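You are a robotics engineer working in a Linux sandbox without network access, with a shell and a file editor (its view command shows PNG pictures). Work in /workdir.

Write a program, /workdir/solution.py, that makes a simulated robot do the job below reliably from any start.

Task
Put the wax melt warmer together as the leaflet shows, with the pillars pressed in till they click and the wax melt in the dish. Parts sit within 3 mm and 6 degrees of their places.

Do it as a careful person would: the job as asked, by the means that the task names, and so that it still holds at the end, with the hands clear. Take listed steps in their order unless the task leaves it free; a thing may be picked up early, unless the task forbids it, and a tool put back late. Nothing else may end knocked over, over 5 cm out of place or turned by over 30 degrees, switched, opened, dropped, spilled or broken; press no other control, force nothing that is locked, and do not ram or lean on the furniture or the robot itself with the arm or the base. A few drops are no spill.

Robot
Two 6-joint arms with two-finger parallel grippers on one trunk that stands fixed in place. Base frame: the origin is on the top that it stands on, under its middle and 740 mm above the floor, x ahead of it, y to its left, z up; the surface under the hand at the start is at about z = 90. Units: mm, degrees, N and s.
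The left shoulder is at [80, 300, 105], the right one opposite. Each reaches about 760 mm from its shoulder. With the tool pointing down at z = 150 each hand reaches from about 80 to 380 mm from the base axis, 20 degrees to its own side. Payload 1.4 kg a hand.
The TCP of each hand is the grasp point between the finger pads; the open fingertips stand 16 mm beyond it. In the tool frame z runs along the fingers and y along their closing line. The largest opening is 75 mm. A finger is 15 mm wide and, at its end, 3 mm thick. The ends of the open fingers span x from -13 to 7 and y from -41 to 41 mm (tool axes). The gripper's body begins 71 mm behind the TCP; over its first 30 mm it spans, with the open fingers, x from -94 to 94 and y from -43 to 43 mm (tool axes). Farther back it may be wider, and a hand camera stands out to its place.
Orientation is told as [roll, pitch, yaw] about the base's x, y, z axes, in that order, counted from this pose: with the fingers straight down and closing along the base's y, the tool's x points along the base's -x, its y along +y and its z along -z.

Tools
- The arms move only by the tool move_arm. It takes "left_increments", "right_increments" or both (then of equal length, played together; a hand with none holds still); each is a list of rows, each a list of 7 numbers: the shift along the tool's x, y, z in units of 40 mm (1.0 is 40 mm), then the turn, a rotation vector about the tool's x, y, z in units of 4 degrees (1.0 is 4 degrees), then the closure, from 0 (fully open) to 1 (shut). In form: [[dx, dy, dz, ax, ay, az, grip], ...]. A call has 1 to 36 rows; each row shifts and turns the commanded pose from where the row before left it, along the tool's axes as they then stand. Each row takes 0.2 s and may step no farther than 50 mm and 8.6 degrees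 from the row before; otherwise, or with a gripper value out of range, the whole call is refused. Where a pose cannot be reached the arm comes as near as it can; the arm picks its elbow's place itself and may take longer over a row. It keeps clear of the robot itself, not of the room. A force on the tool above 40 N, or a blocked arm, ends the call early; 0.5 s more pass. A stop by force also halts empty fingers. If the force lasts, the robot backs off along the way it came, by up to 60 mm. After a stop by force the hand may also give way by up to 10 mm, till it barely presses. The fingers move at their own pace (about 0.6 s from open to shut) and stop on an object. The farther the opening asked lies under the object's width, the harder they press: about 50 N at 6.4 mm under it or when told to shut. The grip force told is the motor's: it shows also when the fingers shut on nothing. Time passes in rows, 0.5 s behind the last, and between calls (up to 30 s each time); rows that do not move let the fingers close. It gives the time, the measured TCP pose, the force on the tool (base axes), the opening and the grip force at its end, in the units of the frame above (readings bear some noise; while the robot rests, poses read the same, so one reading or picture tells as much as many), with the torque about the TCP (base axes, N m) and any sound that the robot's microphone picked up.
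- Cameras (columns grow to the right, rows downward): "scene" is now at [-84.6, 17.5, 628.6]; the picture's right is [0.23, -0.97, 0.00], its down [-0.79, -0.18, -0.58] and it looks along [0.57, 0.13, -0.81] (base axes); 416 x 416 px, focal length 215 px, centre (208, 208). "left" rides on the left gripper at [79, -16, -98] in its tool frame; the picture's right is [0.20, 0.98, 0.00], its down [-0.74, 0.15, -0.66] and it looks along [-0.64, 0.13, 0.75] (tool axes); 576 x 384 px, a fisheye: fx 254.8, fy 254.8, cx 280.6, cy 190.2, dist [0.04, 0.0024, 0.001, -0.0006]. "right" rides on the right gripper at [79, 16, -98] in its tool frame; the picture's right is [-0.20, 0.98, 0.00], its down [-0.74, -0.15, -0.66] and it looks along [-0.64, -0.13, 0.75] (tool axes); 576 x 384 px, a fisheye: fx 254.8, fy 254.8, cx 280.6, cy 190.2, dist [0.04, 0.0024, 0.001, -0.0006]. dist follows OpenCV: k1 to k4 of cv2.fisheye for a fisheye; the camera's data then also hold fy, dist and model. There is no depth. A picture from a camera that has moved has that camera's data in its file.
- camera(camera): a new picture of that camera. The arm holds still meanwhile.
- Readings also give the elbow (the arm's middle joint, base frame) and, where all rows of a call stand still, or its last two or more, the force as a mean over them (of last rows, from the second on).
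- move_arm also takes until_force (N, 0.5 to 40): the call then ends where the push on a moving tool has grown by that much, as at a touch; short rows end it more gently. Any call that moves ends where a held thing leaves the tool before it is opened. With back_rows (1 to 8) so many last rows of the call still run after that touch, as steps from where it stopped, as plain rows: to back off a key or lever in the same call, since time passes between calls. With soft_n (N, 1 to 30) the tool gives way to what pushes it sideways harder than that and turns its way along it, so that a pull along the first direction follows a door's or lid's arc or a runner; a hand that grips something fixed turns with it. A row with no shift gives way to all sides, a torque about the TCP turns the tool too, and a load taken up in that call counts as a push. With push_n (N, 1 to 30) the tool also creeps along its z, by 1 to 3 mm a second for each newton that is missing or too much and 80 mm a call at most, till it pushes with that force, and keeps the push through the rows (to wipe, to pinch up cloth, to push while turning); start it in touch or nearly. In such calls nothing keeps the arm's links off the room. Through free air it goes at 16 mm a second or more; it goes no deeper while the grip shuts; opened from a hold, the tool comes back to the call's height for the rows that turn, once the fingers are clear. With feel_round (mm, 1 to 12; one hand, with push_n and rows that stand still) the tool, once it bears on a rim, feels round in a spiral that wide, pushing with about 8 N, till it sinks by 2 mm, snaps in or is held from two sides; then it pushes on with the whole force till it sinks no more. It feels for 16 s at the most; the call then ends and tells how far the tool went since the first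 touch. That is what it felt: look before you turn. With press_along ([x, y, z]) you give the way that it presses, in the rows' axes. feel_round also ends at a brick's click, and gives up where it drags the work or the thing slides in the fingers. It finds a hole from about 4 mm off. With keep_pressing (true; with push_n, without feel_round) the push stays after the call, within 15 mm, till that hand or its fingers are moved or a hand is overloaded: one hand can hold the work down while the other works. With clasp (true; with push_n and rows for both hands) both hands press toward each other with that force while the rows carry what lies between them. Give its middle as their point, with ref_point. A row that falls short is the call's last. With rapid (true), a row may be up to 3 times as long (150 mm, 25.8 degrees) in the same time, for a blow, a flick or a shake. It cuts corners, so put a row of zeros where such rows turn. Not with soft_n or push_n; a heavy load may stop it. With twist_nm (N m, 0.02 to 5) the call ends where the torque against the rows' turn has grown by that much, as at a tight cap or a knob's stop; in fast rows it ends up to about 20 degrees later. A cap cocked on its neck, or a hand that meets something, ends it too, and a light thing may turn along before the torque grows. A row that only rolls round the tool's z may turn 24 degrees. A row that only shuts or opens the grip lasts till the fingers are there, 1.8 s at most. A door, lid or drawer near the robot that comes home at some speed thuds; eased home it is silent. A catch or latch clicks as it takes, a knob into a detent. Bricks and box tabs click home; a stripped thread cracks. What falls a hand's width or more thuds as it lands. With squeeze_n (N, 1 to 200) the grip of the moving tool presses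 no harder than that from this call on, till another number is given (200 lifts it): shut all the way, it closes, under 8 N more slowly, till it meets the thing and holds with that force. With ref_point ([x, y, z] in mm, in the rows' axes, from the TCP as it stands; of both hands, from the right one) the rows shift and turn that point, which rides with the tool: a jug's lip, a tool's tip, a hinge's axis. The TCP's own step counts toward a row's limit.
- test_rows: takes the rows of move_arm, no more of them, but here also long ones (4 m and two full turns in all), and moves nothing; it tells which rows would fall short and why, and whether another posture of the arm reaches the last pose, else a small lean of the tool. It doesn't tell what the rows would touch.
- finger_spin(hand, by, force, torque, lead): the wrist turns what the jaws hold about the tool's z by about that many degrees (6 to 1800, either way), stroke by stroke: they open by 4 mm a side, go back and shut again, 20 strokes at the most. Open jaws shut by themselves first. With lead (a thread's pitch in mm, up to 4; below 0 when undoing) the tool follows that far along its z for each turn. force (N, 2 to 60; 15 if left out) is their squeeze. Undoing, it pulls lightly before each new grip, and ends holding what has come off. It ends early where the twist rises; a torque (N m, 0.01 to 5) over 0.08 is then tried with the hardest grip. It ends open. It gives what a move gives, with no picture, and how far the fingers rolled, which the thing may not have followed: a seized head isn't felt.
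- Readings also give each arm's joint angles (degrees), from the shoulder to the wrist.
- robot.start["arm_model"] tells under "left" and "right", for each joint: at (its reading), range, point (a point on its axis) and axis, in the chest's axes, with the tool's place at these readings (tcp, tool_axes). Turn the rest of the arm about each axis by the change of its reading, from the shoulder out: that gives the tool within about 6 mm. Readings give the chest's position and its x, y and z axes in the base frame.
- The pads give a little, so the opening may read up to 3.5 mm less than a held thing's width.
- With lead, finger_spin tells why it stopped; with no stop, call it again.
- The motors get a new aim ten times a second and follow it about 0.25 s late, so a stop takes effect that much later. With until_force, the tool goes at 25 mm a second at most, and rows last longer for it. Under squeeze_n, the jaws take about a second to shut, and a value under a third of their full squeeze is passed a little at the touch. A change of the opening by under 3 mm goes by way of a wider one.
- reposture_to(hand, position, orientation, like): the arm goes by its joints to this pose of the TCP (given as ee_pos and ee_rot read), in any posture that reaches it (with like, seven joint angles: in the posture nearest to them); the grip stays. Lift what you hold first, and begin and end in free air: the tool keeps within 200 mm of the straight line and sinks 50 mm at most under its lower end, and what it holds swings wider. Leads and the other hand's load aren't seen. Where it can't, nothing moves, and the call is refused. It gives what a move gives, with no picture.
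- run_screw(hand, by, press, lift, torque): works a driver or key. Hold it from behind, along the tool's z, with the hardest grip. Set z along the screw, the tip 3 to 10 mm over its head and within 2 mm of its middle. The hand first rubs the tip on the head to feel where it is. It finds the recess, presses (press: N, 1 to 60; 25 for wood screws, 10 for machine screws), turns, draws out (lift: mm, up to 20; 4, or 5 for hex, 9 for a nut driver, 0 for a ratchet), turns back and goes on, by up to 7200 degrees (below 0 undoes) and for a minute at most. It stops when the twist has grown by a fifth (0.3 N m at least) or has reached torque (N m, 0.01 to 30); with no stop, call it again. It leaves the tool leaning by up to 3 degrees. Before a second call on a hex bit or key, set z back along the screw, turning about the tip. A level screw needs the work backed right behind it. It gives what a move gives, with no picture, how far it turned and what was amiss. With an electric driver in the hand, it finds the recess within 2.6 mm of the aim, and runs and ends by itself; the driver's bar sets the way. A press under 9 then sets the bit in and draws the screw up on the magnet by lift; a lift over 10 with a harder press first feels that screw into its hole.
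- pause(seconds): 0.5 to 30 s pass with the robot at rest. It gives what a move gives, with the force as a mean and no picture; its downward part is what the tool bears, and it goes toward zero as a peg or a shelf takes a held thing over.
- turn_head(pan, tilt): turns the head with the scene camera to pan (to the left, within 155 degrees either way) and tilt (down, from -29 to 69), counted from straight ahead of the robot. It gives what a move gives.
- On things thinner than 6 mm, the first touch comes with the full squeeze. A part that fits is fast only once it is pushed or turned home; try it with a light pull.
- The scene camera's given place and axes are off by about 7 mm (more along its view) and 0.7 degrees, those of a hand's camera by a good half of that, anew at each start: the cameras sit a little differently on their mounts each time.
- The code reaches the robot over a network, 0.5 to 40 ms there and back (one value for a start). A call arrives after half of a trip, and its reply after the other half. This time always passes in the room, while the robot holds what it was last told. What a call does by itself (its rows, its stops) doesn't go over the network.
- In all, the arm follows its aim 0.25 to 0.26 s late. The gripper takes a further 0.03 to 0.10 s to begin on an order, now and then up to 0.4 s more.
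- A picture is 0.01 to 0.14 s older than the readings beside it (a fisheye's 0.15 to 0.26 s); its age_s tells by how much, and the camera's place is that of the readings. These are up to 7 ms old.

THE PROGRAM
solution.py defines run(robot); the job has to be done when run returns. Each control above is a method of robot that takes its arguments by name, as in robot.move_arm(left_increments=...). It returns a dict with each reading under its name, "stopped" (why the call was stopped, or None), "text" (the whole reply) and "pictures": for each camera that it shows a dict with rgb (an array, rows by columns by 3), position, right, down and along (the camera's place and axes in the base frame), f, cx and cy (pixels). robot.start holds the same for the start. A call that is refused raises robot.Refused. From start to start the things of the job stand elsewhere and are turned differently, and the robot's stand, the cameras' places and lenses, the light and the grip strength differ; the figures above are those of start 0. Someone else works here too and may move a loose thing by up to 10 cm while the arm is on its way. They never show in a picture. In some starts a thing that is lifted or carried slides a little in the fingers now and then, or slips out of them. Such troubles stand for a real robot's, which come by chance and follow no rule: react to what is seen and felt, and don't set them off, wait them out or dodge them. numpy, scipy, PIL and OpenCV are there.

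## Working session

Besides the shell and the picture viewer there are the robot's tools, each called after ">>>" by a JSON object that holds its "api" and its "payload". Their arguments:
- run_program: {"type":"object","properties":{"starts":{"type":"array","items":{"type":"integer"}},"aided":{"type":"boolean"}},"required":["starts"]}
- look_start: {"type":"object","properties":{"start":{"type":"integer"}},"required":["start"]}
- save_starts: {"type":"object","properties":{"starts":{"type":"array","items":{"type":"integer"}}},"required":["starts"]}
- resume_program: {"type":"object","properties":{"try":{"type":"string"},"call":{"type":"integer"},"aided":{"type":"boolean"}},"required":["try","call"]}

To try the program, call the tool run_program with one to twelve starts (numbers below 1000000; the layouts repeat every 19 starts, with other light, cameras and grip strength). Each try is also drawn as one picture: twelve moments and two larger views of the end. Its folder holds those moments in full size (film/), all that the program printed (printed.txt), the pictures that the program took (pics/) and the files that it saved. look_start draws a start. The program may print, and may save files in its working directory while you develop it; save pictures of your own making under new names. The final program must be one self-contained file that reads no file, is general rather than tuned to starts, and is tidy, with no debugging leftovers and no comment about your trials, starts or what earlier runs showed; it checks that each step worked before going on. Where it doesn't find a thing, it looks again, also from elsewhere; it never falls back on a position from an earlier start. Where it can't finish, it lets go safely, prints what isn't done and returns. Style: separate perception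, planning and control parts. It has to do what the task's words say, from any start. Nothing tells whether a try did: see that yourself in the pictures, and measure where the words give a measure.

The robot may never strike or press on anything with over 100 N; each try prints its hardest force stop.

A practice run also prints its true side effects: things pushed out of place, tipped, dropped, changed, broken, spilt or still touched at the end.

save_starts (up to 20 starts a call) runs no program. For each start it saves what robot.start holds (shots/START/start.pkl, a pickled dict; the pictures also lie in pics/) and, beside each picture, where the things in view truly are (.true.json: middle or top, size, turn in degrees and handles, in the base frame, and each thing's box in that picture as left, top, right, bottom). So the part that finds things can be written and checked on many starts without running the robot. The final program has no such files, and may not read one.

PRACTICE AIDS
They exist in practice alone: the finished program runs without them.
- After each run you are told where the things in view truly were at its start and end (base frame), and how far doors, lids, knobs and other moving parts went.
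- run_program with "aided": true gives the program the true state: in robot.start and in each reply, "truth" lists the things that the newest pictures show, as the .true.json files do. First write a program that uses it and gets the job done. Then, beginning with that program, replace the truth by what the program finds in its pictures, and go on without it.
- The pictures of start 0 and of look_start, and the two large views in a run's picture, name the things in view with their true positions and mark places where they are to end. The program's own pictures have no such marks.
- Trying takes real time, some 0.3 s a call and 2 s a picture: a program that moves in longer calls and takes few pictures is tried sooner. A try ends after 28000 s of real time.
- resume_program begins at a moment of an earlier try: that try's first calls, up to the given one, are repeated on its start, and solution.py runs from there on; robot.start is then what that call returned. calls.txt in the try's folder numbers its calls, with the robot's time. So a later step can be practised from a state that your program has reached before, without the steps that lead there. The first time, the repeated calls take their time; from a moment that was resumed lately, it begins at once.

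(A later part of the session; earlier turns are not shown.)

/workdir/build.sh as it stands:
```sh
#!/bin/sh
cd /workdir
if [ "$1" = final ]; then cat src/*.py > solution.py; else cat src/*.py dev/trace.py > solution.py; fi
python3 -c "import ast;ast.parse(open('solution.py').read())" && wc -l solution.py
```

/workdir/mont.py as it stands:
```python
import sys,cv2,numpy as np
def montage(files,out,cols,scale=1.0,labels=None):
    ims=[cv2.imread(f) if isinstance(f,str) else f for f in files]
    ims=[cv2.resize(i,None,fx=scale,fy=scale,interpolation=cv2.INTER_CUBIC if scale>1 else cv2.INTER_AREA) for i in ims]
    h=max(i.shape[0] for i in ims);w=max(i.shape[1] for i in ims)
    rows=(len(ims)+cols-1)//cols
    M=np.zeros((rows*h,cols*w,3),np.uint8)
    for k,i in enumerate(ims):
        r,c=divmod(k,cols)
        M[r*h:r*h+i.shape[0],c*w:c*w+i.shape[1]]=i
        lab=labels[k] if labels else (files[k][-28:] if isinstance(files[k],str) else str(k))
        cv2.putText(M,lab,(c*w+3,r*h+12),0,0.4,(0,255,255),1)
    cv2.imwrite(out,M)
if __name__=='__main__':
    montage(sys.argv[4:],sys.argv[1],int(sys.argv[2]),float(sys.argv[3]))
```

```bash
cd /workdir && cat src/f_planning.py src/g_control.py src/h_job.py dev/trace.py dev/core.py
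```

```text
# ======================================================================================
# Planning: grips, postures and routes
# ======================================================================================

class Grip:
    """How a part is taken and set down.

    width: of what the fingers close on; opening: before they close; tips: the fingertips' height over the
    part's underside; aside: how far the part's middle lies from the fingers; lift: what draws it out of
    where it stands; entry: how deep it goes into its seat; headroom: the height over the seat at which
    it arrives.
    """

    def __init__(self, width, opening, tips, squeeze, entry, aside=0.0, lift=16.0, headroom=30.0):
        self.width, self.opening, self.tips, self.squeeze = width, opening, tips, squeeze
        self.entry, self.aside, self.lift, self.headroom = entry, aside, lift, headroom

    def tool(self, part, heading, pitch, side=1.0):
        """The tool's pose on a part that stands upright at a pose."""
        rotation = hand_rotation(heading, pitch)
        height = self.tips + np.max(FINGERTIP @ -rotation[2])
        level = part[:3, :3] @ turn(2, -bearing(part[:2, 0]))
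        return pose(part[:3, 3], level) @ pose((0, 0, height) - side * self.aside * rotation[:, 1], rotation)


FINGERTIP = np.array([[7.0, 0.0, 17.0], [-6.0, 0.0, 15.0]])
GRIPS = {
    TEALIGHT: Grip(38.0, 62.0, 6.8, 14.0, 5.0, headroom=22.0),
    PILLAR: Grip(15.0, 40.0, 61.0, 60.0, 11.0, lift=22.0, headroom=36.0),
    RING: Grip(30.0, 50.0, 1.3, 45.0, 9.0, aside=39.2, headroom=24.0),
    DISH: Grip(58.0, 75.0, 13.0, 22.0, 9.0, headroom=24.0),
    MELT: Grip(28.0, 52.0, 8.0, 12.0, 22.0, headroom=36.0),
}
APPROACH = 45.0


def box_points(low, high, spacing):
    """Points on the surface of a box."""
    lines = [np.linspace(a, b, int((b - a) / spacing) + 2) for a, b in zip(low, high)]
    points = np.stack(np.meshgrid(*lines), -1).reshape(-1, 3)
    return points[((points == low) | (points == high)).any(1)]


def shape_points(shape):
    """Points on the surface of a round part."""
    count = int(np.clip(shape.radius * 0.7, 8, 32))
    around = direction(np.arange(count) * 360.0 / count)
    return np.vstack([around * radius + (0, 0, height) for radius in np.arange(shape.radius, 5.0, -14.0)
                      for height in np.linspace(0.0, shape.height, int(shape.height / 14) + 2)])


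def finger_points(opening):
    points = []
    for depth in (16.0, 8.0, -2.0, -12.0, -22.0, -34.0, -46.0, -58.0):
        rear, thick = -17.5 + 0.81 * depth, 7.2 - 0.3 * depth
        across = [(x, 0.0) for x in np.linspace(rear, 8.0, int((8.0 - rear) / 12) + 2)] + [(8.0, thick), (rear / 2, thick / 2)]
        points += [(x, sign * (opening / 2 + y), depth) for x, y in across for sign in (-1, 1)]
    return np.array(points)


class Planner:
    """Chooses postures and routes for one arm that keep its hand and load clear of everything."""

    PITCHES = (5.0, 10.0, 15.0, 20.0, 25.0, 30.0, 35.0, 40.0, 45.0, 50.0)
    TWISTS = np.arange(-90.0, 91.0, 15.0)
    LEAST_ROOM, AMPLE_ROOM = 4.0, 20.0

    def __init__(self, model, obstacles, opening, load=None):
        """load is the shape of what the hand holds, with its pose in the tool frame."""
        self.model, self.side, self.obstacles = model, model.side, obstacles
        camera = box_points((-14.0,) * 3, (14.0,) * 3, 14.0) + model.mount[:3, 3]
        bracket = np.linspace(model.mount[:3, 3], (10.0, 0.0, -130.0), 6)
        self.body = np.vstack([box_points((-94.0, -66.0, -100.0), (14.0, 66.0, -60.0), 17.0),
                               box_points((-80.0, -38.0, -230.0), (-8.0, 38.0, -120.0), 38.0), camera, bracket])
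        self.points = np.vstack([self.body, finger_points(opening)]
                                + ([apply(load[1], shape_points(load[0]))] if load else []))

    def azimuth(self, point):
        return bearing(point[:2] - shoulder(self.side)[:2])

    def radius(self, point):
        return float(np.linalg.norm(point[:2] - shoulder(self.side)[:2]))

    def reaches(self, tool, margin=0.0):
        joints = self.model.joints(tool)
        return bool(np.all(joints > JOINT_LOW + margin) and np.all(joints < JOINT_HIGH - margin))

    def room(self, tool, passing=False):
        """The room round the hand and its load. At work, guided by sight, the fingers need less of it."""
        points, split = apply(tool, self.points), len(self.body)
        gaps = points[:, 2].copy()
        if not passing:
            gaps[split:] = np.inf
        for solid in self.obstacles + link_solids(self.side, joints_for(self.side, tool))[:1]:
            if solid.distance(tool[:3, 3]) < 200.0:
                gaps = np.minimum(gaps, solid.distance(points))
        return float(min(gaps[:split].min() - 3.0, gaps[split:].min() * (1.0 if passing else 2.0)))

    def posture_cost(self, tools):
        """How awkward it is to work at the first of these poses and to pass through the others."""
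        if not all(self.reaches(tool, 1.0) for tool in tools):
            return np.inf
        room = min(self.room(tool) for tool in tools)
        if room < self.LEAST_ROOM:
            return np.inf
        joints = self.model.joints(tools[0])
        return ((joints[5] / 55.0) ** 2 + (max(self.AMPLE_ROOM - room, 0.0) / 7.0) ** 2
                + (max(50.0 - joints[2], 0.0) / 12.0) ** 2 + (max(joints[2] - 150.0, 0.0) / 12.0) ** 2
                + (self.radius(tools[0][:3, 3]) / 400.0) ** 2)

    def taking_cost(self, grip, tool):
        return self.posture_cost([tool, backed(tool, APPROACH), raised(tool, grip.lift)])

    def best_setting(self, grip, held, seat, period):
        """The best tool pose, and its cost, that puts a held part on a seat that has a period of yaw."""
        tool = seat @ inverse(held)
        facing = self.azimuth(seat[:3, 3]) - bearing(np.cross(tool[:3, 1], (0, 0, 1)))
        turns = facing + self.TWISTS if period is None else np.arange(0.0, 360.0, period)
        tools = [seat @ upright(0, 0, 0, angle) @ inverse(held) for angle in turns]
        costs = [self.posture_cost([tool, raised(tool, grip.headroom), backed(raised(tool, 12.0), 30.0)])
                 for tool in tools]
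        return tools[int(np.argmin(costs))], min(costs)

    def perch(self, tool, radius, height):
        """A pose in the same direction from the shoulder, tipped only as far as the height needs."""
        azimuth = self.azimuth(tool[:3, 3])
        position = shoulder(self.side) * (1, 1, 0) + radius * direction(azimuth) + (0, 0, height)
        for tip in (0.0, 5.0, -8.0, 10.0, -16.0, 15.0, 20.0, 25.0):
            perch = pose(position, turn(2, azimuth) @ turn(1, -tip) @ turn(2, -azimuth) @ tool[:3, :3])
            if self.reaches(perch, 1.0):
                return perch
        return None

    def through(self, stations):
        """Poses in short steps along the joint-space legs between stations."""
        path = [stations[0]]
        for start, end in zip(stations, stations[1:]):
            first, last = self.model.joints(start), self.model.joints(end)
            step = step_between(start, end)
            count = int(max(np.linalg.norm(step[:3]) / 22.0, np.linalg.norm(step[3:]) / 5.0,
                            np.abs(last - first).max() / 7.0, abs(last[0] - first[0]) * self.radius(end[:3, 3]) / 1300.0)) + 1
            if np.abs(step).max() > 0.05:
                path += [self.model.tool(first + (last - first) * k / count) for k in range(1, count + 1)]
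        return path

    def route(self, start, goal):
        """The best way to a goal: it swings at the smaller of the two reaches and rises only as needed."""
        ends = [(tool, self.radius(tool[:3, 3]), tool[2, 3]) for tool in (start, goal)]
        inner, low = min(end[1] for end in ends), min(end[2] for end in ends)
        swing = abs(wrap(self.azimuth(start[:3, 3]) - self.azimuth(goal[:3, 3])))
        options = [[start, goal]] if swing < 12.0 else []
        for radius, height in itertools.product({max(inner, 170.0), max(inner - 90.0, 170.0), 200.0},
                                                (low, low + 30.0, low + 60.0, 165.0, 200.0, 235.0)):
            perches = [self.perch(tool, radius, height) for tool, _, _ in ends]
            rises = [self.perch(tool, own, height) if height > level + 5.0 else None for tool, own, level in ends]
            if height >= low and all(perch is not None for perch in perches):
                for first, last in itertools.product(*[[None] + [rise] * (rise is not None) for rise in rises]):
                    options.append([station for station in (start, first, *perches, last, goal) if station is not None])
        least = min(self.room(start, True) - 1.5, self.room(goal, True) - 1.5, self.LEAST_ROOM + 2.0)
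        best, best_cost = None, np.inf
        for stations in sorted(options, key=self._length):
            cost = self._length(stations) / 60.0
            if cost >= best_cost:
                break
            path = self.through(stations)
            for tool in path[1:-1]:
                room = self.room(tool, True)
                cost += np.inf if room < least else (max(self.AMPLE_ROOM - room, 0.0) / 6.0) ** 2
                if cost >= best_cost:
                    break
            else:
                best, best_cost = path, cost
        return best

    @staticmethod
    def _length(stations):
        return sum(np.linalg.norm(step_between(start, end) * (1, 1, 1, 2, 2, 2)) for start, end in zip(stations, stations[1:]))


def plan_transfer(model, pick_obstacles, seat_obstacles, shape, part, seat, pitches=Planner.PITCHES):
    """The best way for one arm to take a part and set it on a seat: its cost, heading, pitch and side."""
    grip, best = GRIPS[shape], (np.inf, None)
    taking = Planner(model, pick_obstacles, grip.opening)
    for pitch, side in itertools.product(pitches, (1.0, -1.0) if grip.aside else (1.0,)):
        tipping, setting_cost = ((pitch - 13.0) / 14.0) ** 2, None
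        if tipping >= best[0]:
            continue
        for twist in sorted(taking.TWISTS, key=abs):
            heading = taking.azimuth(part[:3, 3]) + twist
            tool = grip.tool(part, heading, pitch, side)
            cost = tipping + (setting_cost if setting_cost and shape.period is None else 0.0)
            if cost + (twist / 80.0) ** 2 >= best[0] or (cost := tipping + taking.taking_cost(grip, tool)) >= best[0]:
                continue
            if seat is not None and (setting_cost is None or shape.period):
                held = inverse(tool) @ part
                setting = Planner(model, seat_obstacles, grip.width + 10.0)
                setting_cost = setting.best_setting(grip, held, seat, shape.period)[1]
            best = min(best, (cost + (setting_cost or 0.0), (heading, pitch, side)), key=lambda option: option[0])
    return best


# ======================================================================================
# Control: one arm, moved in true poses
# ======================================================================================

class Trouble(Exception):
    """A step did not work out."""


class Arm:
    MOST_ROWS = 36

    def __init__(self, robot, side):
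        self.robot, self.side, self.load = robot, side, None
        self._note(robot.start)
        self.closure = 0.0
        self.model = ArmModel(side, inverse(self.told) @ View(robot.start["pictures"][side]).told_pose)

    def _note(self, reply):
        rotation = Rotation.from_euler("xyz", reply[self.side + "_ee_rot"], degrees=True).as_matrix()
        self.told = pose(reply[self.side + "_ee_pos"], rotation @ POINTING_DOWN)
        self.opening = reply[self.side + "_gripper_width"]
        self.force = np.array(reply[self.side + "_force"])
        self.reply = reply

    @property
    def joints(self):
        return joints_for(self.side, self.told)

    @property
    def pose(self):
        return self.model.tool(self.joints)

    def solids(self):
        return link_solids(self.side, self.joints) + [solid.placed(self.pose) for solid in hand_solids(self.opening)]

    def _send(self, steps, **options):
        """Sends steps as rows; tells whether all of them were made."""
        rows = [[*map(float, np.r_[step[:3] / 40.0, step[3:] / 4.0]), float(self.closure)] for step in steps]
        for first in range(0, len(rows), self.MOST_ROWS):
            reply = self.robot.move_arm(**{self.side + "_increments": rows[first:first + self.MOST_ROWS]}, **options)
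            self._note(reply)
            if reply["stopped"] or any("out of reach" in key for key in reply):
                return False
        return True

    def follow(self, path, pace=30.0, **options):
        """Goes through true poses, at most pace mm a row; tells whether it came to the end."""
        steps, last = [], self.told
        for goal in path:
            goal = forward(self.side, self.model.joints(goal))
            whole = step_between(last, goal)
            count = int(max(np.linalg.norm(whole[:3]) / pace, np.linalg.norm(whole[3:]) / 7.0)) + 1
            marks = [last @ step_pose(whole * k / count) for k in range(count + 1)]
            steps += [step_between(start, end) for start, end in zip(marks, marks[1:])]
            last = goal
        return self._send(steps, **options)

    def settle(self, goal, tolerance=0.5):
        """Takes out what the soft joints left of the way to goal."""
        for _ in range(3):
            if np.linalg.norm(self.pose[:3, 3] - goal[:3, 3]) <= tolerance:
                return
            self.follow([goal])

    def open_to(self, opening):
        self.closure = float(np.clip(1.0 - opening / FULL_OPENING, 0.0, 1.0))
        self._send([np.zeros(6)])

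    def shut(self, squeeze):
        self.closure = 1.0
        self._send([np.zeros(6)] * 2, squeeze_n=squeeze)


# ======================================================================================
# The job
# ======================================================================================

TEALIGHT_SEAT = pose((0.0, 0.0, 17.0))
PILLAR_SEATS = [pose(hole + (0.0, 0.0, 11.0)) for hole in HOLES]
RING_SEAT = pose((0.0, 0.0, 100.0))
DISH_SEAT = pose((0.0, 0.0, 100.0))
MELT_SEAT = pose((0.0, 0.0, 111.0))


class Assembler:
    FIRM_GRIP = np.array([0.6, 0.25, 0.6, 0.5, 1.0, 0.5])
    RING_GRIP = np.array([0.8, 1.2, 0.6, 2.0, 1.0, 2.0])
    SLIPPED = np.array([5.0, 0.0, 5.0, 1.0, 7.0, 2.0])

    def __init__(self, robot):
        self.robot = robot
        self.arms = {side: Arm(robot, side) for side in SIDES}
        self.scene_camera = SceneCamera()
        self.world = World([arm.model for arm in self.arms.values()] + [self.scene_camera])
        self.finger_views = dict.fromkeys(SIDES, 0)

    # ---- Looking ----

    def look(self, arm=None):
        """A new view from an arm's hand, or from the head."""
        name = arm.side if arm else "scene"
        view = View(self.robot.camera(camera=name)["pictures"][name])
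        view.camera = arm.model if arm else self.scene_camera
< truncated lines 307-312 >
...)) for solid in hand_solids(arm.opening)]
        self.world.place(view)
        others = FIXED_SOLIDS + [solid for other in self.arms.values() if other is not arm for solid in other.solids()]
        view.blockers += [solid.placed(inverse(view.pose)) for solid in others]
        if arm and arm.load:
            self.check_load(arm, view)
            view.blockers.append(arm.load.shape.solid().placed(inverse(arm.model.mount) @ arm.load.pose))
        return view

    def check_load(self, arm, view):
        load = arm.load
        spread = self.RING_GRIP if load.shape is RING else self.FIRM_GRIP
        found = self.world.sight_held(view, load.shape, load.gripped, spread)
        if found is None:
            found = self.world.sight_held(view, load.shape, load.gripped, spread + self.SLIPPED)
            load.gripped = load.gripped if found is None else found
        load.pose = load.pose if found is None else found

    def locate(self, view, thing):
        """Finds a thing in a view, where it was or wherever nearby it has been moved to."""
        return bool(self.world.sight(view, thing)
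                    or self.world.discover([view], thing.shape, centre=thing.pose[:3, 3], reach=150.0, slack=0.0))

    def lookout(self, arm, azimuth, radius=190.0):
        position = shoulder(arm.side) + radius * direction(azimuth) + (0, 0, 80.0)
        return pose(position, hand_rotation(azimuth, 11.0))

    def survey(self):
        left, right = self.arms["left"], self.arms["right"]
        for arm in (right, left):
            start = arm.pose
            azimuth = bearing(start[:3, 3] - shoulder(arm.side))
            arm.follow([pose((start[0, 3], start[1, 3], max(start[2, 3], 160.0)), hand_rotation(azimuth, 9.0))])
            self.travel(arm, self.lookout(arm, azimuth))
        self.travel(left, self.lookout(left, 85.0))
        views = [self.look()]
        for arm, azimuths in ((left, (50.0, 10.0, -25.0, -60.0)), (right, (50.0, 10.0))):
            for azimuth in azimuths:
                self.travel(arm, self.lookout(arm, azimuth))
                views.append(self.look(arm))
                if azimuth == -60.0:
                    self.travel(arm, self.lookout(arm, -10.0))
                    views.append(self.look())
        heads = [view for view in views if view.camera is self.scene_camera]
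        self.world.discover(heads, LEAFLET, slack=5.0)
        for shape, slack in ((RING, 20.0), (BASE, 10.0), (RACK, 10.0), (MELT, 5.0), (DISH, 5.0), (TEALIGHT, 5.0)):
            self.world.discover(views, shape, slack=slack)
        for thing in self.world.things.values():
            thing.pose = thing.spot.pose

    # ---- Moving ----

    def obstacles(self, arm, without=None):
        others = [solid for other in self.arms.values() if other is not arm for solid in other.solids()]
        return self.world.solids(without) + FIXED_SOLIDS + others

    def seat_obstacles(self, arm, shape, without=None):
        """What a hand has to keep clear of at a seat: all but what the part goes onto."""
        stand = self.world.things[BASE]
        solids = [solid for thing in self.world.things.values() if thing is not stand for solid in thing.solids(without)]
        if shape is PILLAR:
            solids += stand.solids()[1:]
        return solids + FIXED_SOLIDS

    def travel(self, arm, goal):
        load = (arm.load.shape, arm.load.pose) if arm.load else None
        path = Planner(arm.model, self.obstacles(arm), arm.opening, load).route(arm.pose, goal)
        if path is None:
            raise Trouble("no clear way for the " + arm.side + " hand")
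        if len(path) > 1 and not arm.follow(path[1:]):
            raise Trouble("the " + arm.side + " hand was stopped on its way")

    def park(self, arm):
        self.travel(arm, self.lookout(arm, 10.0 * SIDES[arm.side]))

    # ---- Taking and setting ----

    def part_pose(self, thing, member):
        return thing.pose if member is None else thing.pose @ member.pose

    def plan(self, arm, thing, member, seat):
        part = member or thing
        return plan_transfer(arm.model, self.world.solids(part) + FIXED_SOLIDS, self.seat_obstacles(arm, part.shape, part),
                             part.shape, self.part_pose(thing, member), seat)

    def take(self, arm, thing, member, seat):
        part = member or thing
        grip = GRIPS[part.shape]
        arm.open_to(grip.opening)
        planned_for = None
        for _ in range(6):
            where = self.part_pose(thing, member)
            change = step_between(planned_for, where) if planned_for is not None else np.full(6, np.inf)
            if np.linalg.norm(change[:3]) > 12.0 or (part.shape.period and abs(change[5]) > 10.0):
                how, planned_for = self.plan(arm, thing, member, seat)[1], where
                if how is None:
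                    raise Trouble("the " + part.shape.name + " is out of reach")
                self.travel(arm, backed(grip.tool(where, *how), APPROACH))
            else:
                hover = backed(grip.tool(where, *how), APPROACH)
                if np.linalg.norm(hover[:3, 3] - arm.pose[:3, 3]) < 4.0:
                    break
                arm.follow([hover])
            if not self.locate(self.look(arm), thing):
                raise Trouble("the " + thing.shape.name + " is not where it was")
        arm.follow([backed(grip.tool(where, *how), 12.0)], pace=12.0)
        for distance in (0.0, None):
            view = self.look(arm)
            self.world.sight(view, thing)
            where = self.part_pose(thing, member)
            if member:
                own = self.world.sight_member(view, thing, member, (0.4, 0.4, 0.2, 0.6, 0.6, 0.1))
                where = where if own is None else thing.pose @ own
            if distance is not None:
                goal = grip.tool(where, *how)
                arm.follow([goal], pace=5.0)
                arm.settle(goal, 0.7)
        held = inverse(arm.pose) @ where
        arm.shut(grip.squeeze)
        if abs(arm.opening - grip.width) > 4.5:
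            raise Trouble("the fingers missed the " + part.shape.name)
        if not grip.aside:
            held[1, 3] = 0.0
            held = pose(rotation=turn(0, np.degrees(np.arctan(-held[1, 2] / held[2, 2])) * -1.0)) @ held
            held[1, 3] = 0.0
        arm.load = SimpleNamespace(shape=part.shape, gripped=held, pose=held)
        if member:
            thing.members.remove(member)
        else:
            del self.world.things[thing.shape]
        arm.follow([raised(arm.pose, grip.lift)], pace=6.0)
        self.look(arm)

    def put(self, arm, seat):
        stand, load = self.world.things[BASE], arm.load
        grip = GRIPS[load.shape]
        planner = Planner(arm.model, self.seat_obstacles(arm, load.shape), arm.opening + 10.0)
        tool, cost = planner.best_setting(grip, load.pose, stand.pose @ seat, load.shape.period)
        if not np.isfinite(cost):
            raise Trouble("the seat is out of reach")
        seat = inverse(stand.pose) @ tool @ load.pose
        self.travel(arm, raised(tool, grip.headroom))
        for attempt in range(6):
            if not self.locate(self.look(arm), stand):
                raise Trouble("the base is not where it was")
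            tool = stand.pose @ seat @ inverse(load.pose)
            error = step_between(stand.pose @ raised(seat, grip.entry + 3.5), arm.pose @ load.pose)
            if np.hypot(*error[:2]) < 0.5 and abs(error[2]) < 1.5:
                break
            arm.follow([raised(tool, grip.entry + 3.5)], pace=8.0)
        arm.follow([raised(tool, 1.0 if load.shape is PILLAR else 0.0)], pace=3.0, until_force=9.0)
        self.look(arm)
        if load.shape is PILLAR:
            arm.follow([raised(tool, -10.0)], pace=2.0, until_force=30.0)
            self.world.sight(self.look(arm), stand)
            arm.follow([raised(arm.pose, 1.0)])
        member = Thing(load.shape, seat)
        stand.members.append(member)
        arm.load = None
        arm.open_to(min(arm.opening + 10.0, FULL_OPENING))
        arm.follow([raised(arm.pose, 14.0), backed(raised(arm.pose, 14.0), 30.0)], pace=10.0)
        view = self.look(arm)
        self.world.sight(view, stand)
        self.world.sight_member(view, stand, member, (2.0, 2.0, 2.0, 2.0, 2.0, 2.0))

    def fit_part(self, shape, seat):
        stand, options = self.world.things[BASE], []
        for arm in self.arms.values():
            thing, member = self.world.things[RACK if shape is PILLAR else shape], None
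            if shape is PILLAR:
                member = min(thing.members, key=lambda pillar: np.linalg.norm((thing.pose @ pillar.pose)[:3, 3] - shoulder(arm.side)))
                free = [hole for hole in PILLAR_SEATS
                        if all(np.linalg.norm(hole[:3, 3] - other.pose[:3, 3]) > 10.0 for other in stand.members)]
                seat = max(free, key=lambda hole: np.linalg.norm((stand.pose @ hole)[:3, 3] - shoulder(arm.side)))
            cost = self.plan(arm, thing, member, stand.pose @ seat)[0] + (0.0 if arm is self.working else 2.0)
            options.append((cost, arm, thing, member, seat))
        cost, arm, thing, member, seat = min(options, key=lambda option: option[0])
        if arm is not self.working:
            self.park(self.working)
            self.working = arm
        self.take(arm, thing, member, stand.pose @ seat)
        self.put(arm, seat)

    def run(self):
        self.survey()
        self.working = self.arms["left"]
        for shape, seat in ((TEALIGHT, TEALIGHT_SEAT), (PILLAR, None), (PILLAR, None), (PILLAR, None),
                            (RING, RING_SEAT), (DISH, DISH_SEAT), (MELT, MELT_SEAT)):
            self.fit_part(shape, seat)
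        self.park(self.working)


def run(robot):
    Assembler(robot).run()


# ---------------- development tracing (not part of the final program) ----------------
import pickle, traceback, time, sys
np.set_printoptions(precision=2, suppress=True, linewidth=220)
class Trace:
    out=None; calls=[]; npic=0; fits=[]; view=None
def say(*a): print(*a,file=Trace.out,flush=True)
class Recorder:
    def __init__(s,robot):
        s._r=robot;s.start=robot.start;s.Refused=robot.Refused;Trace.calls.append(('start',{},s._slim(robot.start)))
    def _slim(s,r):
        r=dict(r)
        if r.get('pictures'):
            r['pictures']={k:dict(v,rgb=cv2.imencode('.png',np.asarray(v['rgb']))[1]) for k,v in r['pictures'].items()}
        return r
    def __getattr__(s,name):
        def call(**kw):
            r=getattr(s._r,name)(**kw);Trace.calls.append((name,kw,s._slim(r)));n=len(Trace.calls)-1
            if name=='camera': say(f"#{n} picture {kw['camera']}");Trace.truth=r.get('truth')
            else:
                h='left' if 'left_increments' in kw else 'right'
                extra={k:v for k,v in r.items() if k not in s.start and k!='taken' and 'allow' not in k and 'mean' not in k}
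                say(f"#{n} {name} {h} n={len(kw.get(h+'_increments',[]))} t={r.get('time_s')}",{k:v for k,v in kw.items() if 'increments' not in k} or '',r.get(h+'_ee_pos'),'F',r.get(h+'_force'),'w',r.get(h+'_gripper_width'),r.get(h+'_gripper_force'),r['stopped'] or '',extra or '')
            return r
        return call
_fit=Fit.__init__
def _fit_init(s,view,*a,**k):
    _fit(s,view,*a,**k);Trace.last=s
Fit.__init__=_fit_init
def _note(view,name,ok):
    f=Trace.last
    if f is None: return 'no fit'
    if hasattr(f,'rows'): Trace.fits.append((view.number,name,ok,view.project(apply(f.pose,f.rows[:,:3])).astype(np.float32),f.matched))
    return f"{'ok ' if ok else 'BAD'} sh {f.share:.2f} n {f.count} sur {f.surprise:.1f}"
_view=View.__init__
def _view_init(s,p): _view(s,p);s.number=len(Trace.calls)-1
View.__init__=_view_init
def _wrap(cls,name,report):
    old=getattr(cls,name)
    def new(s,*a,**k):
        Trace.last=None;r=old(s,*a,**k);report(s,r,*a,**k);return r
    setattr(cls,name,new)
def _p(T): return f"{T[:3,3]} yaw {bearing(T[:2,0]):.1f} tilt {tilt_of(T):.1f}"
_wrap(World,'sight',lambda s,r,view,thing,guess=None: say(f"    sight #{view.number} {thing.shape.name}",_note(view,thing.shape.name,r is not None),_p(thing.pose) if r else ''))
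_wrap(World,'sight_held',lambda s,r,view,shape,exp,spread: say(f"    held {shape.name} {'loose' if spread[0]>2 else ''}",_note(view,'held',r is not None),step_between(np.eye(4),r@inverse(exp)) if r is not None else ''))
_wrap(World,'sight_member',lambda s,r,view,thing,m,spread: say(f"    member {m.shape.name}",_note(view,'member',r is not None),step_between(m.pose,r) if r is not None else ''))
_wrap(World,'search',lambda s,r,views,shape,**k: say(f"    search {shape.name}",[(round(m,2),p[:2,3].round().tolist()) for m,p in r]))
_wrap(Assembler,'plan',lambda s,r,arm,*a: say("    plan",arm.side,round(r[0],1),np.round(r[1]) if r[1] else None))
def _enter(name):
    old=getattr(Assembler,name)
    def new(s,*a,**k):
        say(f"== {name}",*[getattr(x,'side',None) or getattr(x,'name',None) or getattr(getattr(x,'shape',None),'name','') for x in a]);return old(s,*a,**k)
    setattr(Assembler,name,new)
for _n in ('take','put','fit_part'): _enter(_n)
_trouble=Trouble.__init__
def _trouble_init(s,*a): say('!! TROUBLE',*a);_trouble(s,*a)
Trouble.__init__=_trouble_init
_ainit=Assembler.__init__
def _a_init(s,robot): _ainit(s,robot);Trace.job=s
Assembler.__init__=_a_init
_run=run
def run(robot):
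    Trace.out=open('dev.txt','w');Trace.calls=[];Trace.fits=[];t0=time.process_time()
    try: _run(Recorder(robot))
    except Exception:
        say(traceback.format_exc());print(traceback.format_exc()[-300:])
    for a in Trace.job.arms.values(): say('model',a.side,a.model.values)
    say('cpu',time.process_time()-t0)
    pickle.dump(dict(calls=Trace.calls,fits=Trace.fits),open('log.pkl','wb'))
import glob,pickle,os,sys
import numpy as np
np.set_printoptions(precision=2,suppress=True,linewidth=200)
_src='\n'.join(open(f).read() for f in sorted(glob.glob('/workdir/src/*.py')))
open('/tmp/_core_src.py','w').write(_src)
exec(compile(_src,'/tmp/_core_src.py','exec'))
sys.path.insert(0,'/workdir')
from mont import montage
def told(r,side): return pose(r[side+'_ee_pos'],Rotation.from_euler('xyz',r[side+'_ee_rot'],degrees=True).as_matrix()@POINTING_DOWN)
def draw(view,fits,box=None,k=3):
    im=cv2.resize(np.clip(view.image,0,255).astype(np.uint8)[...,::-1],None,fx=k,fy=k,interpolation=cv2.INTER_CUBIC)
    allp=[]
    for f in fits:
        if not hasattr(f,'rows'): continue
        px=view.project(apply(f.pose,f.rows[:,:3]));allp.append(px)
        for p,m in zip(px,f.matched): cv2.circle(im,tuple(((p+.5)*k-.5).round().astype(int)),1,(0,255,0) if m else (0,0,255),-1)
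    if box:
        c=(np.vstack(allp).min(0)+np.vstack(allp).max(0))/2 if allp else np.array([288,130])
        x0,y0=np.clip(c-box/2,0,[view.image.shape[1]-box,view.image.shape[0]-box]).astype(int)
        im=im[y0*k:(y0+box)*k,x0*k:(x0+box)*k]
    return im
```

```bash
cd /workdir && ./build.sh && sed -n 20,42p src/h_job.py
```

```text
1590 solution.py
        self.robot = robot
        self.arms = {side: Arm(robot, side) for side in SIDES}
        self.scene_camera = SceneCamera()
        self.world = World([arm.model for arm in self.arms.values()] + [self.scene_camera])
        self.finger_views = dict.fromkeys(SIDES, 0)

    # ---- Looking ----

    def look(self, arm=None):
        """A new view from an arm's hand, or from the head."""
        name = arm.side if arm else "scene"
        view = View(self.robot.camera(camera=name)["pictures"][name])
        view.camera = arm.model if arm else self.scene_camera
        if arm:
            arm.told = view.told_pose @ inverse(arm.model.told_mount)
            view.joints = arm.joints
            if arm.opening > 70.0 and self.finger_views[name] < 4:
                self.finger_views[name] += self.world.sight_fingers(view, arm.opening)
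            view.blockers = [solid.placed(inverse(arm.model.mount)) for solid in hand_solids(arm.opening)]
        self.world.place(view)
        others = FIXED_SOLIDS + [solid for other in self.arms.values() if other is not arm for solid in other.solids()]
        view.blockers += [solid.placed(inverse(view.pose)) for solid in others]
        if arm and arm.load:
```

>>> {"api": "run_program", "payload": {"starts": [2], "aided": true}}

```text
start 2: the program ran to its end; ended at 196 s after 185 calls; force stops 0; side effects: warmer dish is still touched; picture: runs/010_start2/film.png
truly, at the start (base frame, mm): slate base middle [311.0, 166.0, 11.0], turned -61.0 degrees; tealight middle [337.0, 357.0, 8.0], turned -148.0 degrees; dish ring middle [177.0, 44.0, 5.0], turned 76.0 degrees; melt dish middle [412.0, -20.0, 16.0], turned -37.0 degrees; wax melt middle [252.0, 405.0, 10.0], turned -4.0 degrees; brass pillar middle [480.0, 308.0, 60.0], turned -130.0 degrees; brass pillar middle [451.0, 273.0, 60.0], turned -130.0 degrees; brass pillar middle [423.0, 239.0, 60.0], turned -130.0 degrees; pillar rack middle [451.0, 273.0, 11.0], turned -130.0 degrees
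truly, at the end (base frame, mm): slate base middle [311.0, 166.0, 11.0], turned -61.0 degrees; tealight middle [311.0, 166.0, 25.0], turned 172.0 degrees; dish ring middle [310.0, 157.0, 70.0], turned 37.0 degrees; melt dish middle [312.0, 168.0, 136.0], turned -6.0 degrees; wax melt middle [252.0, 405.0, 10.0], turned -4.0 degrees; brass pillar middle [274.0, 188.0, 60.0], turned -157.0 degrees; brass pillar middle [350.0, 63.0, 8.0], turned -115.0 degrees; brass pillar middle [348.0, 187.0, 60.0], turned -142.0 degrees; pillar rack middle [451.0, 273.0, 11.0], turned -130.0 degrees; warmer leaflet middle [642.0, 179.0, 133.0], turned -143.0 degrees; second window handle middle [555.0, -263.0, 487.0], turned to 0.0 degrees (shut 0.0, open 90.0)
truly, parts that move: second window handle turns from 0 (shut) to 90 (open) degrees: 0 at the start, 0 to 0 on the way, 0 at the end
,*a,**k)
                                                                                                                                          ~~~^^^^^^^^^^
  File "solution.py", line 1471, in put
    raise Trouble("the base is not where it was")
<run_path>.Trouble: the base is not where it was
```

```bash
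cd /workdir && ls runs/010_start2 && wc runs/010_start2/dev.txt && cut -c1-230 runs/010_start2/dev.txt | sed -n '1,400p' | awk '/== fit_part/{f=1} f' | head -150
```

```text
calls.txt
dev.txt
film
film.png
log.pkl
pics
printed.txt
solution.py
  419  5126 28635 runs/010_start2/dev.txt
== fit_part tealight 
    plan left 1.0 [14. 15.  1.]
    plan right inf None
== take left tealight  
#21 move_arm left n=1 t=49.5  [248.8, 267.4, 187.0] F [0.9, -0.6, 1.0] w 61.7 0.0  
    plan left 1.0 [14. 15.  1.]
#22 move_arm left n=13 t=52.8  [326.7, 355.7, 66.5] F [-1.7, -0.6, -0.1] w 61.7 0.1  
#23 picture left
    sight #23 tealight ok  sh 0.92 n 34 sur 0.6 [330.39 365.64   0.19] yaw -178.0 tilt 0.0
#24 move_arm left n=3 t=54.0  [335.0, 359.4, 36.8] F [0.2, 0.9, 0.9] w 61.7 0.0  
#25 picture left
    sight #25 tealight ok  sh 0.81 n 30 sur 1.0 [330.16 366.02  -0.15] yaw -178.0 tilt 0.0
#26 move_arm left n=3 t=55.2  [339.1, 360.0, 24.5] F [-0.4, 0.2, 1.6] w 61.7 0.1  
#27 move_arm left n=1 t=55.9  [339.0, 360.6, 23.7] F [-0.4, -0.4, 1.5] w 61.7 0.1  
#28 move_arm left n=1 t=56.7  [337.9, 360.6, 22.5] F [-2.5, -1.1, -0.8] w 61.7 0.0  
#29 move_arm left n=1 t=57.4  [338.3, 360.3, 23.9] F [-0.1, -0.1, -0.9] w 61.7 0.1  
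#30 picture left
    sight #30 tealight ok  sh 0.73 n 27 sur 0.5 [330.41 365.83   0.16] yaw -178.0 tilt 0.0
#31 move_arm left n=2 t=60.2 {'squeeze_n': 14.0} [338.3, 360.7, 24.1] F [0.2, -0.3, 0.7] w 37.0 14.3  
#32 move_arm left n=3 t=61.3  [337.9, 360.9, 39.6] F [0.0, -0.5, -2.0] w 37.0 14.3  
#33 picture left
    held tealight  BAD sh 0.50 n 13 sur 1.5 
    held tealight loose ok  sh 0.65 n 20 sur 2.4 [ 5.13  0.1  12.28  0.11  3.2  -0.17]
== put left 
#34 move_arm left n=14 t=64.9  [312.1, 160.3, 77.6] F [-0.1, -0.4, 1.4] w 37.0 13.7  
#35 picture left
    held tealight  BAD sh 0.45 n 14 sur 0.5 
    held tealight loose ok  sh 0.77 n 20 sur 3.0 [ -2.78   0.2  -15.48   0.61  -4.38  -0.39]
    sight #35 slate base ok  sh 0.93 n 128 sur 1.8 [309.32 174.     0.47] yaw -179.4 tilt 0.0
#36 move_arm left n=4 t=66.5  [311.7, 161.6, 49.1] F [-0.9, 0.0, -0.3] w 37.0 14.3  
#37 picture left
    held tealight  ok  sh 0.88 n 23 sur 0.4 [ 0.02  0.05  0.11  0.14 -0.08 -0.03]
    sight #37 slate base ok  sh 0.89 n 107 sur 2.1 [308.94 173.92   0.63] yaw -179.7 tilt 0.1
#38 move_arm left n=1 t=67.3  [311.1, 160.7, 48.9] F [1.2, 0.5, -1.6] w 37.0 13.9  
#39 picture left
    held tealight  ok  sh 0.88 n 23 sur 0.4 [ 0.04  0.06  0.1   0.14 -0.06 -0.03]
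    sight #39 slate base ok  sh 0.87 n 104 sur 2.2 [308.88 173.2    0.82] yaw -179.9 tilt 0.1
#40 move_arm left n=1 t=68.2  [310.7, 161.4, 48.8] F [-0.2, -0.3, -0.4] w 37.0 14.2  
#41 picture left
    held tealight  ok  sh 0.88 n 23 sur 0.4 [ 0.05  0.06  0.1   0.15 -0.08 -0.03]
    sight #41 slate base ok  sh 0.85 n 101 sur 1.8 [308.87 172.77   0.61] yaw -179.8 tilt 0.1
#42 move_arm left n=1 t=69.0  [310.6, 160.6, 50.0] F [2.3, -1.0, -0.2] w 37.0 14.4  
#43 picture left
    held tealight  ok  sh 0.88 n 23 sur 0.4 [ 0.03  0.05  0.11  0.12 -0.09 -0.03]
    sight #43 slate base ok  sh 0.86 n 102 sur 1.9 [308.66 172.55   0.44] yaw -180.0 tilt 0.1
#44 move_arm left n=1 t=69.8  [310.2, 160.9, 49.4] F [-0.6, -0.1, 0.1] w 37.0 13.7  
#45 picture left
    held tealight  ok  sh 0.88 n 23 sur 0.4 [ 0.05  0.05  0.1   0.12 -0.13 -0.02]
    sight #45 slate base ok  sh 0.87 n 103 sur 1.2 [309.21 173.21   0.26] yaw -179.9 tilt 0.1
#46 move_arm left n=3 t=71.1 {'until_force': 9.0} [309.0, 161.0, 42.4] F [1.0, -0.8, 3.9] w 37.0 14.4  
#47 picture left
    held tealight  ok  sh 0.88 n 23 sur 0.4 [ 0.07  0.08  0.05  0.1  -0.12 -0.02]
#48 move_arm left n=1 t=72.1  [309.6, 161.4, 42.0] F [-1.5, 2.1, 3.4] w 46.8 0.1  
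#49 move_arm left n=5 t=73.6  [304.0, 164.0, 82.3] F [2.2, -0.9, -0.7] w 47.1 0.1  
#50 picture left
    sight #50 slate base ok  sh 0.94 n 161 sur 2.0 [308.77 173.02   0.85] yaw -179.9 tilt 0.1
    member tealight ok  sh 1.00 n 37 sur 1.0 [ 1.04  0.58  1.23  0.79  0.76 -0.  ]
== fit_part brass pillar 
    plan left 1.6 [-8. 15.  1.]
    plan right inf None
== take left pillar rack brass pillar 
#51 move_arm left n=1 t=74.7  [303.3, 163.2, 83.4] F [1.0, 0.6, -0.3] w 40.7 0.0  
    plan left 1.6 [-8. 15.  1.]
#52 move_arm left n=10 t=78.0  [414.1, 240.3, 133.9] F [2.0, -0.8, -0.5] w 41.1 0.1  
#53 picture left
    sight #53 pillar rack ok  sh 0.98 n 172 sur 1.8 [447.39 284.34   0.12] yaw 52.0 tilt 0.1
#54 move_arm left n=3 t=79.8  [420.6, 239.4, 104.7] F [1.2, 0.2, -0.2] w 39.9 0.1  
#55 picture left
    sight #55 pillar rack ok  sh 0.98 n 149 sur 1.1 [447.56 284.11   0.15] yaw 51.9 tilt 0.1
    member brass pillar ok  sh 0.92 n 46 sur 0.4 [ 0.1  -0.1  -0.02  0.02  0.    0.  ]
#56 move_arm left n=3 t=81.0  [425.0, 236.8, 92.7] F [-0.2, -0.2, 0.4] w 39.9 0.1  
#57 move_arm left n=1 t=81.7  [423.1, 237.8, 91.1] F [4.8, -1.0, 0.6] w 39.9 0.0  
#58 move_arm left n=1 t=82.5  [424.4, 237.5, 92.2] F [-1.9, -0.5, -0.5] w 39.9 0.2  
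#59 move_arm left n=1 t=83.2  [423.4, 237.4, 91.9] F [-0.7, 0.0, 0.4] w 39.9 0.1  
#60 picture left
    sight #60 pillar rack ok  sh 0.97 n 138 sur 1.2 [447.45 283.73  -0.07] yaw 51.9 tilt 0.0
    member brass pillar ok  sh 0.90 n 45 sur 0.4 [ 0.09 -0.08 -0.02 -0.09 -0.11  0.  ]
#61 move_arm left n=2 t=84.4 {'squeeze_n': 60.0} [423.4, 237.1, 92.0] F [-0.6, 0.6, -0.9] w 14.1 54.1  
#62 move_arm left n=4 t=85.8  [422.4, 238.1, 112.1] F [2.4, -0.6, -2.3] w 14.1 54.6  
#63 picture left
    held brass pillar  ok  sh 0.66 n 21 sur 0.7 [-0.01  0.15  0.15  0.06 -0.19 -0.02]
== put left 
#64 move_arm left n=7 t=87.8  [347.6, 184.5, 130.9] F [0.2, -0.4, 0.5] w 14.1 54.2  
#65 picture left
    held brass pillar  ok  sh 0.94 n 30 sur 1.2 [ 0.27  0.18  0.2   0.37  0.19 -0.1 ]
    sight #65 slate base ok  sh 0.99 n 109 sur 1.0 [309.49 173.77  -0.35] yaw -179.7 tilt 0.1
#66 move_arm left n=4 t=89.2  [347.9, 183.9, 106.5] F [-0.6, -0.1, -0.1] w 14.1 53.7  
#67 picture left
    held brass pillar  ok  sh 0.88 n 29 sur 2.9 [ 0.72  0.03  0.59  0.56  2.22 -0.15]
    sight #67 slate base ok  sh 0.99 n 99 sur 1.1 [308.9  173.34   0.23] yaw -179.8 tilt 0.1
#68 move_arm left n=1 t=90.1  [347.5, 184.0, 106.7] F [4.3, -1.5, -0.4] w 14.1 53.8  
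#69 picture left
    held brass pillar  ok  sh 0.94 n 30 sur 1.0 [ 0.15  0.2   0.08  0.24 -0.27 -0.07]
    sight #69 slate base ok  sh 0.97 n 97 sur 1.6 [309.72 173.     0.62] yaw -179.7 tilt 0.2
#70 move_arm left n=1 t=90.9  [350.0, 184.2, 107.7] F [-2.6, 1.3, -3.1] w 14.1 53.7  
#71 picture left
    held brass pillar  ok  sh 0.94 n 30 sur 1.1 [ 0.21  0.2   0.1   0.27 -0.13 -0.08]
    sight #71 slate base ok  sh 0.98 n 98 sur 1.4 [309.41 174.19   0.26] yaw -179.6 tilt 0.0
#72 move_arm left n=1 t=91.8  [349.1, 183.9, 107.2] F [-1.3, 0.5, -1.5] w 14.1 53.5  
#73 picture left
    held brass pillar  ok  sh 0.88 n 29 sur 3.1 [ 0.71 -0.02  0.65  0.54  2.46 -0.14]
    sight #73 slate base ok  sh 1.00 n 100 sur 1.3 [309.17 173.7    0.3 ] yaw -179.6 tilt 0.1
#74 move_arm left n=1 t=92.7  [346.9, 184.4, 107.6] F [3.7, -1.6, -0.2] w 14.1 54.0  
#75 picture left
    held brass pillar  ok  sh 0.90 n 28 sur 0.9 [ 0.07  0.18  0.05  0.14 -0.48 -0.04]
    sight #75 slate base ok  sh 1.00 n 100 sur 1.6 [309.66 172.94   0.71] yaw -179.8 tilt 0.2
#76 move_arm left n=1 t=93.6  [349.1, 184.6, 107.3] F [-2.1, 1.0, -2.3] w 14.1 54.2  
#77 move_arm left n=5 t=95.2 {'until_force': 9.0} [348.3, 183.7, 94.9] F [-0.5, -0.1, -0.3] w 14.1 53.8  
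#78 picture left
    held brass pillar  ok  sh 0.94 n 29 sur 2.4 [-0.36  0.25 -0.18 -0.23 -1.95  0.06]
#79 move_arm left n=6 t=97.0 {'until_force': 30.0} [347.9, 183.7, 90.6] F [-1.4, 1.7, 21.7] w 14.1 54.1  {'heard': 'snap'}
#80 picture left
    held brass pillar  ok  sh 0.87 n 27 sur 2.5 [-0.39  0.27 -0.19 -0.33 -2.01  0.08]
    sight #80 slate base ok  sh 1.00 n 102 sur 3.1 [308.4  173.59  -1.29] yaw -179.6 tilt 0.4
#81 move_arm left n=1 t=97.8  [348.0, 183.9, 90.7] F [-0.6, 1.2, 20.7] w 14.1 53.7  
#82 move_arm left n=1 t=98.8  [345.9, 184.3, 84.1] F [0.0, 1.4, 0.5] w 24.0 0.1  
#83 move_arm left n=5 t=100.3  [341.0, 187.1, 125.7] F [-0.8, -0.2, -1.5] w 24.0 0.1  
#84 picture left
    sight #84 slate base ok  sh 0.97 n 146 sur 1.8 [309.11 173.74   0.76] yaw -179.9 tilt 0.1
    member brass pillar ok  sh 0.94 n 47 sur 0.9 [ 0.89 -1.13 -1.13  0.29  0.29  0.  ]
== fit_part brass pillar 
    plan left 1.6 [-2. 15.  1.]
    plan right inf None
== take left pillar rack brass pillar 
#85 move_arm left n=1 t=101.7  [341.5, 187.0, 126.5] F [-0.5, -0.6, -1.0] w 39.9 0.2  
    plan left 1.6 [-2. 15.  1.]
#86 move_arm left n=11 t=104.7  [439.6, 273.9, 135.2] F [-4.8, 0.0, -2.0] w 39.9 0.0  
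#87 picture left
    sight #87 pillar rack ok  sh 0.99 n 140 sur 2.1 [448.76 284.93  -0.8 ] yaw 51.9 tilt 0.1
#88 move_arm left n=3 t=106.0  [451.2, 273.4, 103.8] F [-0.2, -1.4, 1.5] w 39.9 0.1  
#89 picture left
    sight #89 pillar rack ok  sh 0.96 n 122 sur 1.3 [447.37 284.81   0.09] yaw 51.9 tilt 0.0
    member brass pillar ok  sh 0.88 n 44 sur 0.4 [ 0.11 -0.08 -0.04 -0.02 -0.01  0.  ]
#90 move_arm left n=3 t=107.3  [452.4, 274.3, 92.0] F [-0.3, 0.2, 0.8] w 39.9 0.1  
#91 picture left
    sight #91 pillar rack ok  sh 0.97 n 117 sur 1.8 [446.84 284.67   0.24] yaw 51.9 tilt 0.1
    member brass pillar ok  sh 0.86 n 43 sur 0.5 [ 0.16 -0.01 -0.03 -0.06 -0.1   0.  ]
#92 move_arm left n=2 t=108.7 {'squeeze_n': 60.0} [452.1, 274.6, 91.3] F [-1.9, -0.8, 0.7] w 14.0 53.8  
#93 move_arm left n=4 t=110.1  [452.4, 274.8, 111.1] F [4.9, -0.8, -0.3] w 14.0 54.2  
#94 picture left
    held brass pillar  ok  sh 0.80 n 24 sur 1.0 [-0.25  0.05  0.18  0.19 -0.67 -0.05]
== put left 
#95 move_arm left n=21 t=115.2  [307.2, 118.8, 129.8] F [-3.4, 1.9, -2.4] w 13.9 54.0  
#96 picture left
    held brass pillar  ok  sh 0.97 n 29 sur 0.8 [-0.1   0.06  0.18  0.25 -0.49 -0.06]
    sight #96 slate base ok  sh 0.94 n 146 sur 1.5 [309.36 172.5   -0.1 ] yaw 179.9 tilt 0.1
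#97 move_arm left n=3 t=116.4  [307.4, 117.9, 108.1] F [0.8, -1.3, -0.4] w 13.9 54.2  
#98 picture left
    held brass pillar  ok  sh 0.91 n 29 sur 2.2 [ 0.31 -0.12  0.57  0.42  1.66 -0.11]
    sight #98 slate base ok  sh 0.96 n 147 sur 1.5 [308.73 173.64   0.2 ] yaw -180.0 tilt 0.1
```

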